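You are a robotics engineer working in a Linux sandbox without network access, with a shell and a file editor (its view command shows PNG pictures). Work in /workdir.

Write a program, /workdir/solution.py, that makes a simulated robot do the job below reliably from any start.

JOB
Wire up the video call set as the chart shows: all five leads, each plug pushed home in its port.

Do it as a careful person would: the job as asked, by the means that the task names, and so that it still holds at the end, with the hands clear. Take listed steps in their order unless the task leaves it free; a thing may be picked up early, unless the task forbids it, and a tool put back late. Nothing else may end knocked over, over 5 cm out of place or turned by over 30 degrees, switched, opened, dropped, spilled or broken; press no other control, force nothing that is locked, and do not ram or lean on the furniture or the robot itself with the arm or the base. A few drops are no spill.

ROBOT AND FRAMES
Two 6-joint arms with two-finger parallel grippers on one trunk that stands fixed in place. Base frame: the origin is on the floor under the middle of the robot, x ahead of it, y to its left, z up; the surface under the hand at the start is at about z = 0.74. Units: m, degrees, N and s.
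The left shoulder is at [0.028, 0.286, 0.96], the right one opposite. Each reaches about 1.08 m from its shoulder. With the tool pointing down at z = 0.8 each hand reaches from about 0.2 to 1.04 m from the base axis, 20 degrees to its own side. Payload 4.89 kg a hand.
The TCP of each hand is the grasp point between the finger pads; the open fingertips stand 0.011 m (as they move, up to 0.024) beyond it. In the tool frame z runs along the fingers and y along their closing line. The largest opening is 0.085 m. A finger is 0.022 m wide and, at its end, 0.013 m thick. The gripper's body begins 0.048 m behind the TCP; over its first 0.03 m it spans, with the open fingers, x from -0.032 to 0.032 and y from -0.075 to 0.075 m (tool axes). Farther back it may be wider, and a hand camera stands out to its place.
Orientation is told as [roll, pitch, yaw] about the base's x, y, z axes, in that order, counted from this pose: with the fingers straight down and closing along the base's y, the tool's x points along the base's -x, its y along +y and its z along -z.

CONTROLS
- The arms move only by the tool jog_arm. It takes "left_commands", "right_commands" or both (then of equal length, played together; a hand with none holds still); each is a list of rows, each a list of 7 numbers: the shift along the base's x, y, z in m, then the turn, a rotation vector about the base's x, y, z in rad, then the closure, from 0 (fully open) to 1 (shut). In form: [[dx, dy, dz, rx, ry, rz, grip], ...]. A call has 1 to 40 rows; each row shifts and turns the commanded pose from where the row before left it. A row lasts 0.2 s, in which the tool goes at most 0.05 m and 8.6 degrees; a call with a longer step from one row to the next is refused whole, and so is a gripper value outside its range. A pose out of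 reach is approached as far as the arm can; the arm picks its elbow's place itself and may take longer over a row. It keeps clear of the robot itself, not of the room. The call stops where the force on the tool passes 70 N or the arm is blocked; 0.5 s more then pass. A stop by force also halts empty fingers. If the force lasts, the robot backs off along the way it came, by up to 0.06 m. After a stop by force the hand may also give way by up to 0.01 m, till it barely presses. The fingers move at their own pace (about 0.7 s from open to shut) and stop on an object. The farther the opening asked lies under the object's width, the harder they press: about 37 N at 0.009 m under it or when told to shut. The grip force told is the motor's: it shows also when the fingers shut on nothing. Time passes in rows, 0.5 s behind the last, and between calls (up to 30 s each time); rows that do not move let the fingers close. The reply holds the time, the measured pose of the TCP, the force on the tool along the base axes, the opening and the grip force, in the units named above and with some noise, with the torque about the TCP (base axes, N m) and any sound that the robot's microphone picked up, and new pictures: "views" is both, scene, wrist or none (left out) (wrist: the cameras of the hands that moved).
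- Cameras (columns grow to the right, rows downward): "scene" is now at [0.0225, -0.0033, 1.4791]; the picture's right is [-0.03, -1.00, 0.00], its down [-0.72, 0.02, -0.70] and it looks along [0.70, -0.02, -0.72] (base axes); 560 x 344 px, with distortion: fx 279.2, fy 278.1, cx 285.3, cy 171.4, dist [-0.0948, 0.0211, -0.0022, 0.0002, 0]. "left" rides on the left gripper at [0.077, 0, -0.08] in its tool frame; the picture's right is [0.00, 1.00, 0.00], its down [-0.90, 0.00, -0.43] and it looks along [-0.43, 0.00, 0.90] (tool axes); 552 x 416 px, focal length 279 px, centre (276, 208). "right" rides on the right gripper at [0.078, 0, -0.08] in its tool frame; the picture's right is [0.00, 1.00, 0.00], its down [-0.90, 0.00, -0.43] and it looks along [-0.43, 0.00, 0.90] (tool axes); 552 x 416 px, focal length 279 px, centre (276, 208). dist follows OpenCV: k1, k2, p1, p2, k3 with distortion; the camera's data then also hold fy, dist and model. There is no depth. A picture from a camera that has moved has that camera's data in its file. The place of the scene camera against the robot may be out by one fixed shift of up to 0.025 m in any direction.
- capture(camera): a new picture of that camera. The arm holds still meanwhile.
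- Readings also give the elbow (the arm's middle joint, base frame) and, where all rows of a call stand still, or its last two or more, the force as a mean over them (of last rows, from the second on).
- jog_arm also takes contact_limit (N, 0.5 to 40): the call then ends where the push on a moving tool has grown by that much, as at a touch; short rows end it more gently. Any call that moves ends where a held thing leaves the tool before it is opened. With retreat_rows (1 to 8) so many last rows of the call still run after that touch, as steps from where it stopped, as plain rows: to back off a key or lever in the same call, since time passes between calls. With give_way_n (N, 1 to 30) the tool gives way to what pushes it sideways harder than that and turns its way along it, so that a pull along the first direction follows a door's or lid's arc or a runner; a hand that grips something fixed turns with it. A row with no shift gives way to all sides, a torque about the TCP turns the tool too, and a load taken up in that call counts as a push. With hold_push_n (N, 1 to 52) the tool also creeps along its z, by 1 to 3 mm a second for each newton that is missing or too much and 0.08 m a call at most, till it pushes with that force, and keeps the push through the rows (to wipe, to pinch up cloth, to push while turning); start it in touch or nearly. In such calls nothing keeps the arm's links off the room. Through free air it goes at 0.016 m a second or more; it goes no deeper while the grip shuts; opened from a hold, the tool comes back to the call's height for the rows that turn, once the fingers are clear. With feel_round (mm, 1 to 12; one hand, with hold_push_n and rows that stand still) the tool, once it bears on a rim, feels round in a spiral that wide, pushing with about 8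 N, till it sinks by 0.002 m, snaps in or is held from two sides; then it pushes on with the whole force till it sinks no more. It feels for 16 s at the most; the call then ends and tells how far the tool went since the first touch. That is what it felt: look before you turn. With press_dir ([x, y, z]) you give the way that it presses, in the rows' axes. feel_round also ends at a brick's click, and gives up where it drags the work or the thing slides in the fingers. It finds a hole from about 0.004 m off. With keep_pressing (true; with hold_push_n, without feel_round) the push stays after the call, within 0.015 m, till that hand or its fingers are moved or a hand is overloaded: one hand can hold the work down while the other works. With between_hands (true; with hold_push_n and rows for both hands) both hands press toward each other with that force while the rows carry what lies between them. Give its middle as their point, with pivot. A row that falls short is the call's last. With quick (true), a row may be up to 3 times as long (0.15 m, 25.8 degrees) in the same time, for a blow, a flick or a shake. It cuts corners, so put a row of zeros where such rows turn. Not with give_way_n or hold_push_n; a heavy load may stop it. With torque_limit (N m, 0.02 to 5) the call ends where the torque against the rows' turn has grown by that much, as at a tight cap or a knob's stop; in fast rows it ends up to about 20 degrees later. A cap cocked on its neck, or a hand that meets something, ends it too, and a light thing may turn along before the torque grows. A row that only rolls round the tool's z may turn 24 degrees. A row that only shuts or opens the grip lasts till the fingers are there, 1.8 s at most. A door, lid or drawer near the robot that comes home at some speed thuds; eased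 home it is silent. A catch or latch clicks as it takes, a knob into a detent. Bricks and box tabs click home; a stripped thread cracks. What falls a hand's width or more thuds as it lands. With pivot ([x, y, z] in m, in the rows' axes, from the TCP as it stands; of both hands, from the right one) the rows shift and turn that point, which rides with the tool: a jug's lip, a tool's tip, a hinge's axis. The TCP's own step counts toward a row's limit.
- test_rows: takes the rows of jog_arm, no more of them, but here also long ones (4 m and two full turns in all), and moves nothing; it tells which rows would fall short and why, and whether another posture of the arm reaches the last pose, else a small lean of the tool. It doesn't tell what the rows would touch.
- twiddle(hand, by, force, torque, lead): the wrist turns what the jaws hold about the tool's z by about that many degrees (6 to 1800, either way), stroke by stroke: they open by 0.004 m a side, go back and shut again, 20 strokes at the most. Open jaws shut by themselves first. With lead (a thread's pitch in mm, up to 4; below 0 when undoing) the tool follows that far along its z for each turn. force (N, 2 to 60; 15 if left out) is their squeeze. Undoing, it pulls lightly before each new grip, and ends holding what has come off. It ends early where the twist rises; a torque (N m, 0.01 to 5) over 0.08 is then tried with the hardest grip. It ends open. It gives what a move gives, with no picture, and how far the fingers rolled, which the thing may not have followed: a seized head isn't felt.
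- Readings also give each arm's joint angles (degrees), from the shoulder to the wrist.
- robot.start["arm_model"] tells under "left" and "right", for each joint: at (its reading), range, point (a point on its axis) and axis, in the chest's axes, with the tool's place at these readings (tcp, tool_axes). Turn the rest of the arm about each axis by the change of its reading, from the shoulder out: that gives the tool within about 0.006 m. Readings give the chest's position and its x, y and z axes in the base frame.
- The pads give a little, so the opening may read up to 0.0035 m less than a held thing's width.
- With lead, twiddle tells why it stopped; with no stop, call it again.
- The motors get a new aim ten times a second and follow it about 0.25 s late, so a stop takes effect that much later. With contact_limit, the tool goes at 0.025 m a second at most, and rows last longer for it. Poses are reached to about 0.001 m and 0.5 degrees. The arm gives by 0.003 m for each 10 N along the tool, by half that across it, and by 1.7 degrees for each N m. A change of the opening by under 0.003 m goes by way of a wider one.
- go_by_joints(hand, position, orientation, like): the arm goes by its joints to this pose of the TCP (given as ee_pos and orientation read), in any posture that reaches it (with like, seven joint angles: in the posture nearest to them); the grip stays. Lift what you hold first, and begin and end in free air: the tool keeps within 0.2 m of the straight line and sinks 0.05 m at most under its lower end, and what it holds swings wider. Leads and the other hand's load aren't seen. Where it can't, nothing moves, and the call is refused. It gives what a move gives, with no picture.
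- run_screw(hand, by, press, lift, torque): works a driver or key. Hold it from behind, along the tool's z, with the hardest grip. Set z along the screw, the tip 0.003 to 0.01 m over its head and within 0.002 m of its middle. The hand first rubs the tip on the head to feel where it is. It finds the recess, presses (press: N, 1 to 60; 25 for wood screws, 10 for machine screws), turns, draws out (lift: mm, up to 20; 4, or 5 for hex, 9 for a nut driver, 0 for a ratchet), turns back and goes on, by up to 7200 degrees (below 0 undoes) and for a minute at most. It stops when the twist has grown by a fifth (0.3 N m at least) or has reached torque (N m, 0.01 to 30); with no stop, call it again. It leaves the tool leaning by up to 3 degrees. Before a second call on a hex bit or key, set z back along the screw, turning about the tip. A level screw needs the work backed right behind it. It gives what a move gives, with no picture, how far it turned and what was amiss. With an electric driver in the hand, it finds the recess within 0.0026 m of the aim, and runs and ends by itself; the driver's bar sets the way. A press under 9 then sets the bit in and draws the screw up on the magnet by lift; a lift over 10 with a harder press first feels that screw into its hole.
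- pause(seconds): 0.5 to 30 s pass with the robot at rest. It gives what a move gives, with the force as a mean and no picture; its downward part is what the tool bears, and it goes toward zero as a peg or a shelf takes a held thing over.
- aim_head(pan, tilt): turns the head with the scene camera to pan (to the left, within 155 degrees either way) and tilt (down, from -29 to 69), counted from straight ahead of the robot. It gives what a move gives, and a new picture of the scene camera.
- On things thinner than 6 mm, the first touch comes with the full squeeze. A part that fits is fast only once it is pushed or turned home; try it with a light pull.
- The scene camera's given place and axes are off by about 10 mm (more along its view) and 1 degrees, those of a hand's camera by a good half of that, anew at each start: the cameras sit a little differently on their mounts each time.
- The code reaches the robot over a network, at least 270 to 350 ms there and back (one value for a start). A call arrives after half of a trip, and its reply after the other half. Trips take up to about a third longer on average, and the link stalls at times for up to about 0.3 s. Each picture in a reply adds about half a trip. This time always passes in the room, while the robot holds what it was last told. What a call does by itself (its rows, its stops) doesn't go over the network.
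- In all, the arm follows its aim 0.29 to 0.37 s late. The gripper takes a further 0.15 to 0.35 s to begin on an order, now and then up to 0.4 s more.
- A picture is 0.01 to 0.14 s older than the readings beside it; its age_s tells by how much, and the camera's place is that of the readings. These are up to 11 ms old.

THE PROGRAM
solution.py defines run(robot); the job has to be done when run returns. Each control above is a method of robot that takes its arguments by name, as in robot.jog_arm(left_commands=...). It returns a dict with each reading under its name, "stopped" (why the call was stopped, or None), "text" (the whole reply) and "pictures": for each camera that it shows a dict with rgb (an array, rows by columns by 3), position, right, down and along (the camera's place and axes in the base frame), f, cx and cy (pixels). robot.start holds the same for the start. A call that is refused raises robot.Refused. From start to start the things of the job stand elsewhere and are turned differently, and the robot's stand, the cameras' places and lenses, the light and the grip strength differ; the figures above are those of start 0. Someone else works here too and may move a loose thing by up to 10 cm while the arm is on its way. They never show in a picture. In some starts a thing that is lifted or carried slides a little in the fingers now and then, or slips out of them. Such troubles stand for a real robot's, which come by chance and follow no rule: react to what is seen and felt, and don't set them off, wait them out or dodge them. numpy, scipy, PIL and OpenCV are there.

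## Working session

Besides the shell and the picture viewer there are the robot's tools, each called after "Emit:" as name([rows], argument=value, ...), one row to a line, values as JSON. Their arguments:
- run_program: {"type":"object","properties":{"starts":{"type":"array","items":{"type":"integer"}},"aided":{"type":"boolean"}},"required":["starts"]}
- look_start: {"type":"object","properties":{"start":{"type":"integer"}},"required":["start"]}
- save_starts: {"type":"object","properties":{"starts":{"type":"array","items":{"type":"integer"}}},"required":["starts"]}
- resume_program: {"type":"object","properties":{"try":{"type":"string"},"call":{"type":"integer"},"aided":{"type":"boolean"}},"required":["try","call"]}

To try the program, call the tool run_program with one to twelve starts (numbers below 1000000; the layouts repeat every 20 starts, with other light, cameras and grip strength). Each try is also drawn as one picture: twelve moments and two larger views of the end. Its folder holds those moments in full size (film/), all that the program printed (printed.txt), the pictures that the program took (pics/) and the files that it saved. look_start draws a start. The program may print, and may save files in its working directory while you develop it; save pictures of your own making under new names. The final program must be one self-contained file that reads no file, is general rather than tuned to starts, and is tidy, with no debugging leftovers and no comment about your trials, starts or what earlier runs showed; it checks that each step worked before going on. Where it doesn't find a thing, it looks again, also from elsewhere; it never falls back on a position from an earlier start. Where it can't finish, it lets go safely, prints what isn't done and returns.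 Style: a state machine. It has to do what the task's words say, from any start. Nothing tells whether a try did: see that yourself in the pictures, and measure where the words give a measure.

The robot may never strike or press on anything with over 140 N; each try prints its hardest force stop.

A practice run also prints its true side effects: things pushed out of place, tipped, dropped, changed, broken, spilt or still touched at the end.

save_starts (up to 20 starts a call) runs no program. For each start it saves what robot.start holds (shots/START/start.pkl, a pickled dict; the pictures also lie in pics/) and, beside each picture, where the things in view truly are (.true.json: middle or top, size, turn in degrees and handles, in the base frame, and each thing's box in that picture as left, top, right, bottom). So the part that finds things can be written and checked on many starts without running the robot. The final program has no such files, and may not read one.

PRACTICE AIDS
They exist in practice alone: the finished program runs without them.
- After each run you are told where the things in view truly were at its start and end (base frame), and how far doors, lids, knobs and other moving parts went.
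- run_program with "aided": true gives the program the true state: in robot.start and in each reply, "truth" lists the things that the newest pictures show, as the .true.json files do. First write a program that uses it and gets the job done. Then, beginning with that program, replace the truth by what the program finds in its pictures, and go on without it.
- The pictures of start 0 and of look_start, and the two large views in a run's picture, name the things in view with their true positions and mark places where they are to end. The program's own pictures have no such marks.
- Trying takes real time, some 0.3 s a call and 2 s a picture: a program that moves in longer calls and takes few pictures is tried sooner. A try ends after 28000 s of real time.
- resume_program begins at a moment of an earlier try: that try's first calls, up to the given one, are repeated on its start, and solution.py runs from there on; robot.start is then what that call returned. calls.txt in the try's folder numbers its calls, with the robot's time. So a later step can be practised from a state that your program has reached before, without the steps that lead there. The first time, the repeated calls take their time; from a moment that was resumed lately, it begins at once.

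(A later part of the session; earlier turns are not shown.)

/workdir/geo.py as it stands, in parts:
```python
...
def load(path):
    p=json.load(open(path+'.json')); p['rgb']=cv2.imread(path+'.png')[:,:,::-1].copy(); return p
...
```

View /workdir/fin_039.png

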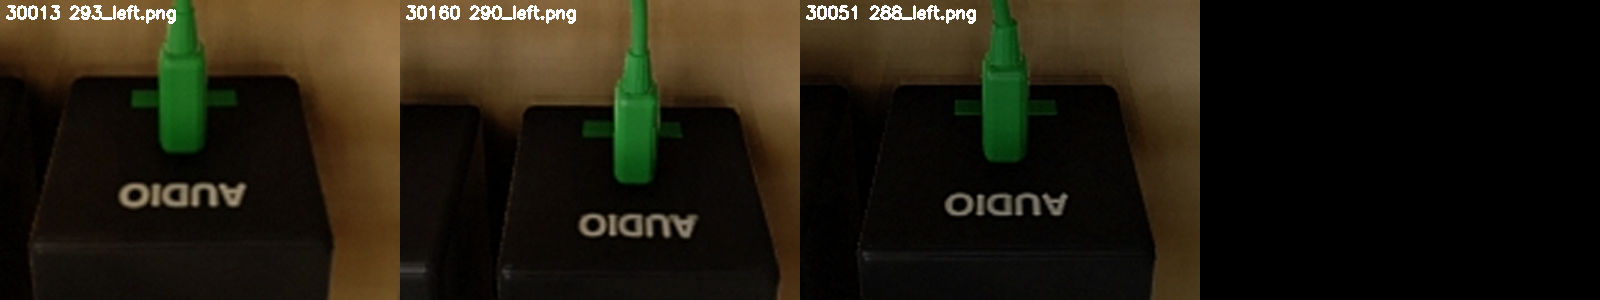

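View /workdir/runs/039_start30051/film.png

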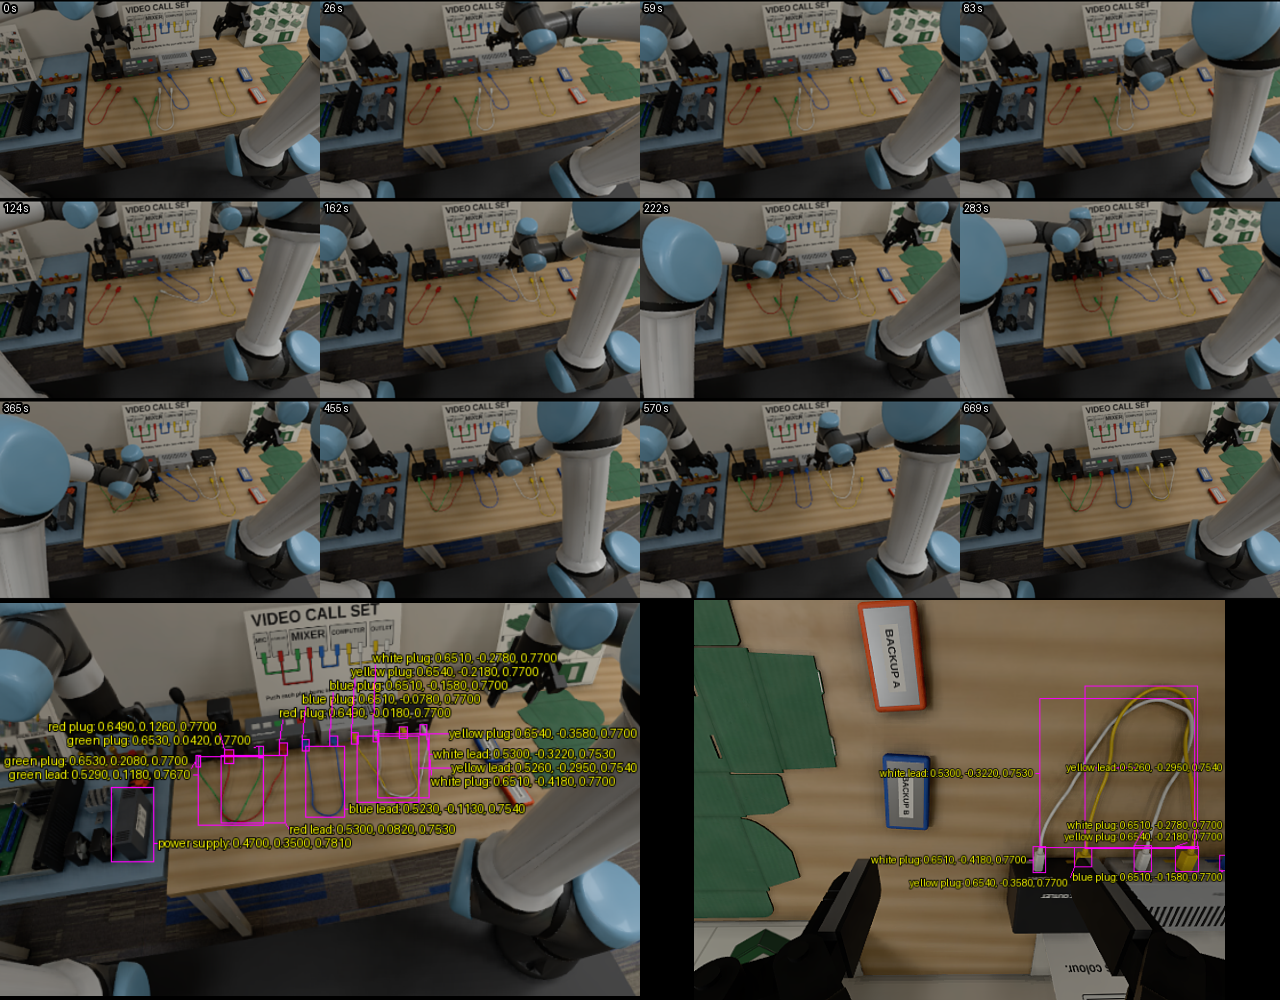

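```bash
cd /workdir && python3 - <<'E'
import glob, cv2, numpy as np
pics = sorted(glob.glob("runs/039_start30051/pics/*.png"))[-10:]
tiles=[]
for p in pics:
    im=cv2.imread(p)
    t=cv2.resize(im[255:375,216:336],None,fx=2.5,fy=2.5,interpolation=cv2.INTER_CUBIC)
    t=np.clip(t.astype(np.float32)*1.4,0,255).astype(np.uint8)
    cv2.putText(t,p.split('/')[-1],(5,18),cv2.FONT_HERSHEY_SIMPLEX,0.55,(255,255,255),2)
    tiles.append(t)
cv2.imwrite("fin_039_30051.png",np.vstack([np.hstack(tiles[:5]),np.hstack(tiles[5:])]))

import json
def hovers(s):
    out=[]
    for p in sorted(glob.glob(f"runs/039_start{s}/pics/*.json"))[13:]:
        if json.load(open(p))["position"][2]<0.875: out.append(p[:-5]+".png")
    return out
rows=[]
for s in (30013,30029,30044,30051,30097,30108,30114,30139,30153,30160):
    tiles=[]
    for p in hovers(s):
        im=cv2.imread(p)
        t=cv2.resize(im[170:400,176:376],(110,126),interpolation=cv2.INTER_AREA)
        t=np.clip(t.astype(np.float32)*1.5,0,255).astype(np.uint8)
        cv2.putText(t,f"{s%1000} {p.split('/')[-1][:3]}",(2,12),cv2.FONT_HERSHEY_SIMPLEX,0.42,(255,255,255),1)
        tiles.append(t)
    while len(tiles)<14: tiles.append(tiles[0]*0)
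    rows.append(np.hstack(tiles))
cv2.imwrite("hov_039.png",np.vstack(rows))
E
```

```text
(no output)
```

View /workdir/fin_039_30051.png

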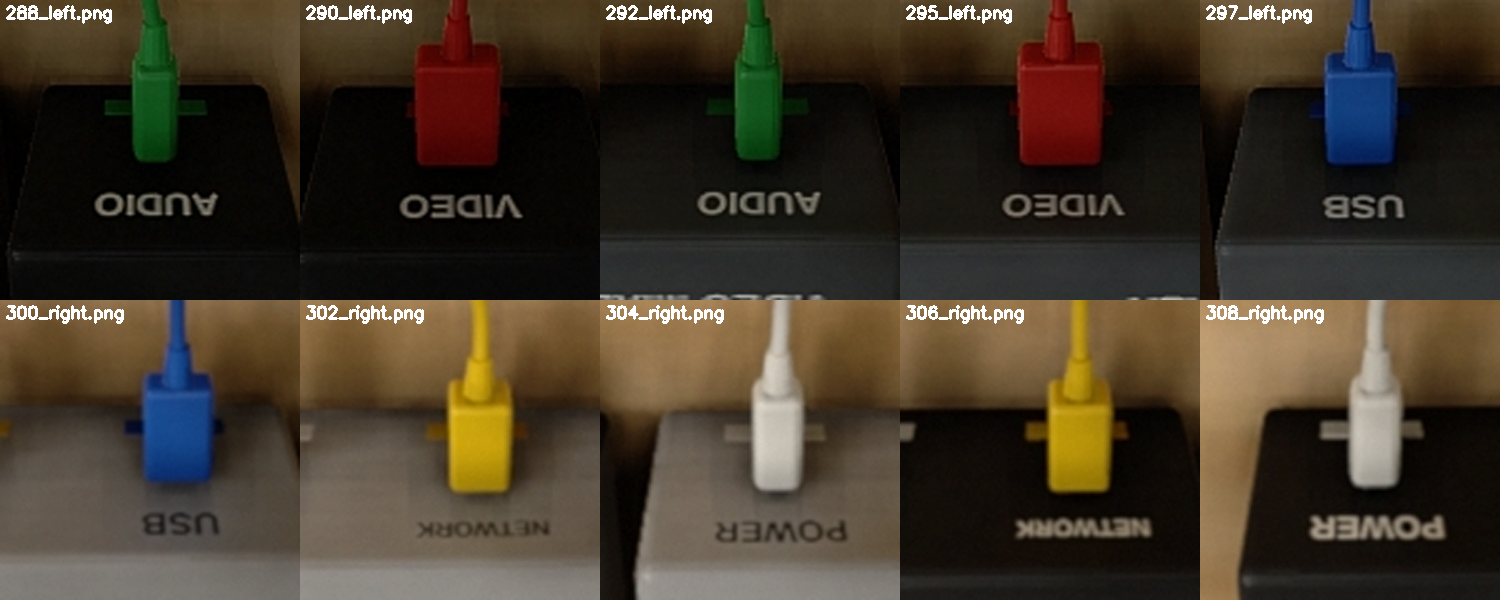

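View /workdir/hov_039.png

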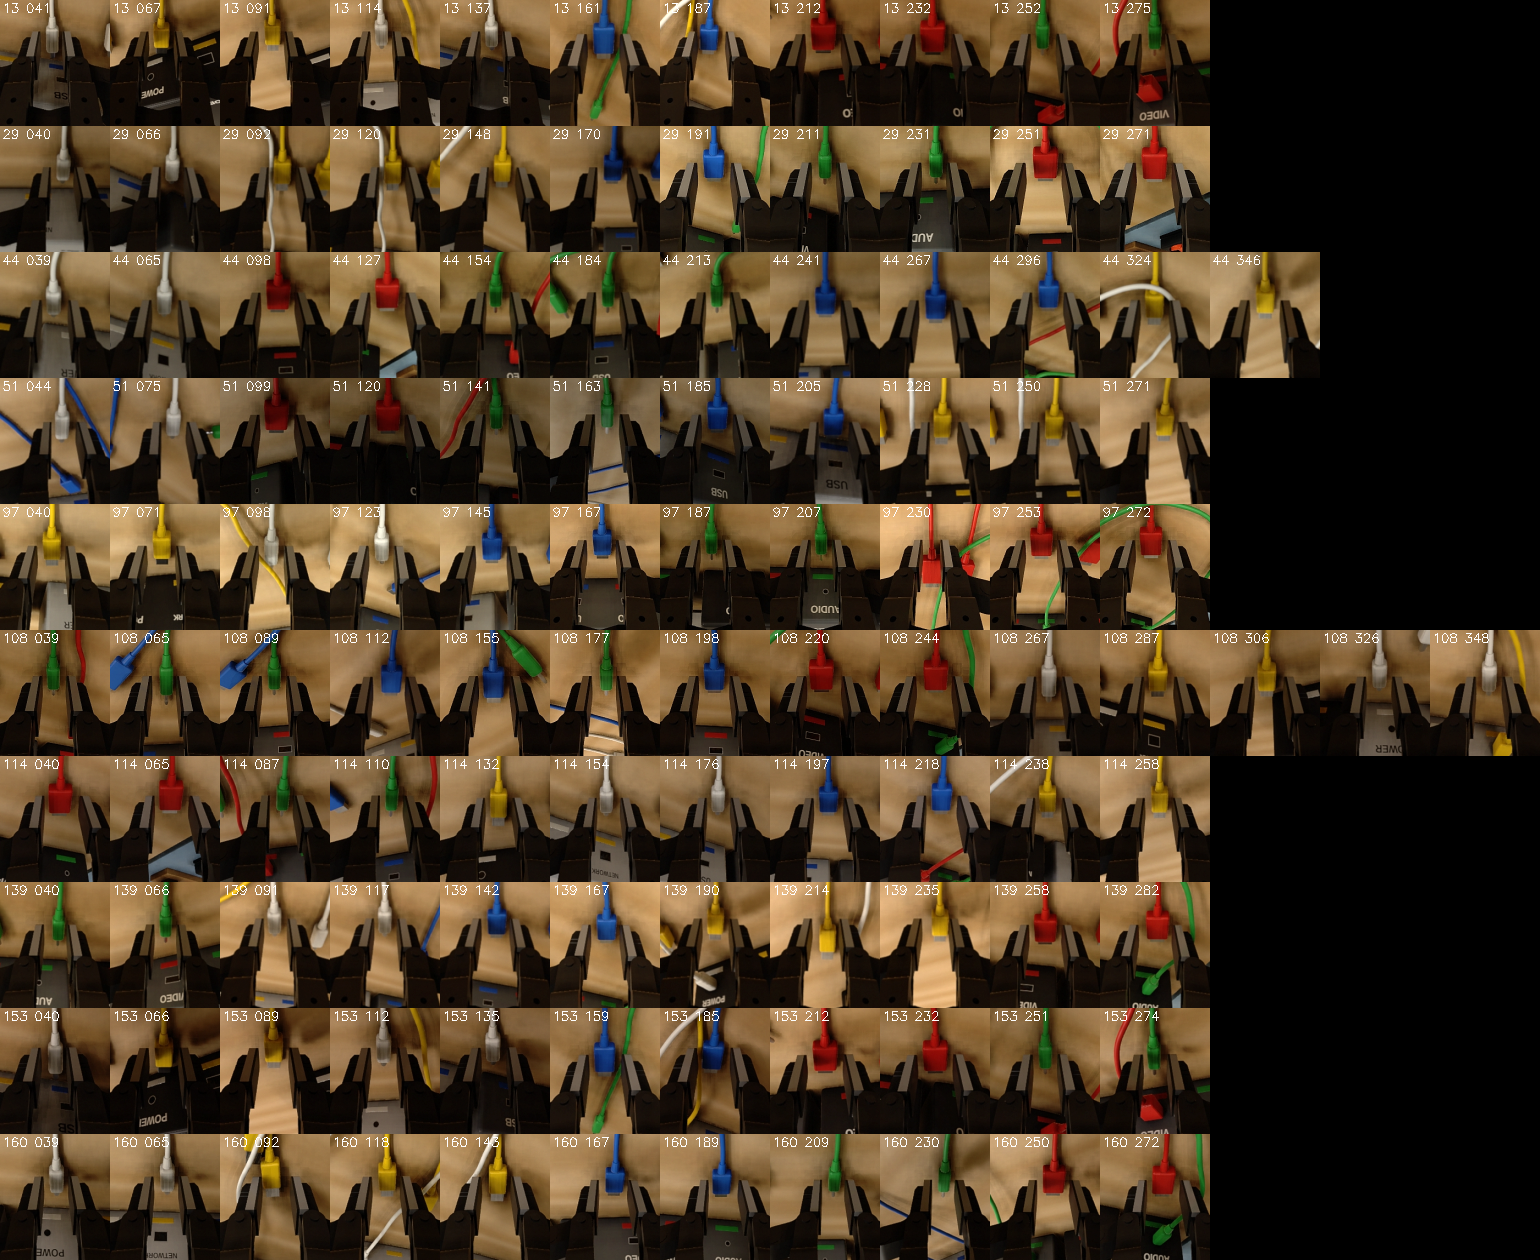

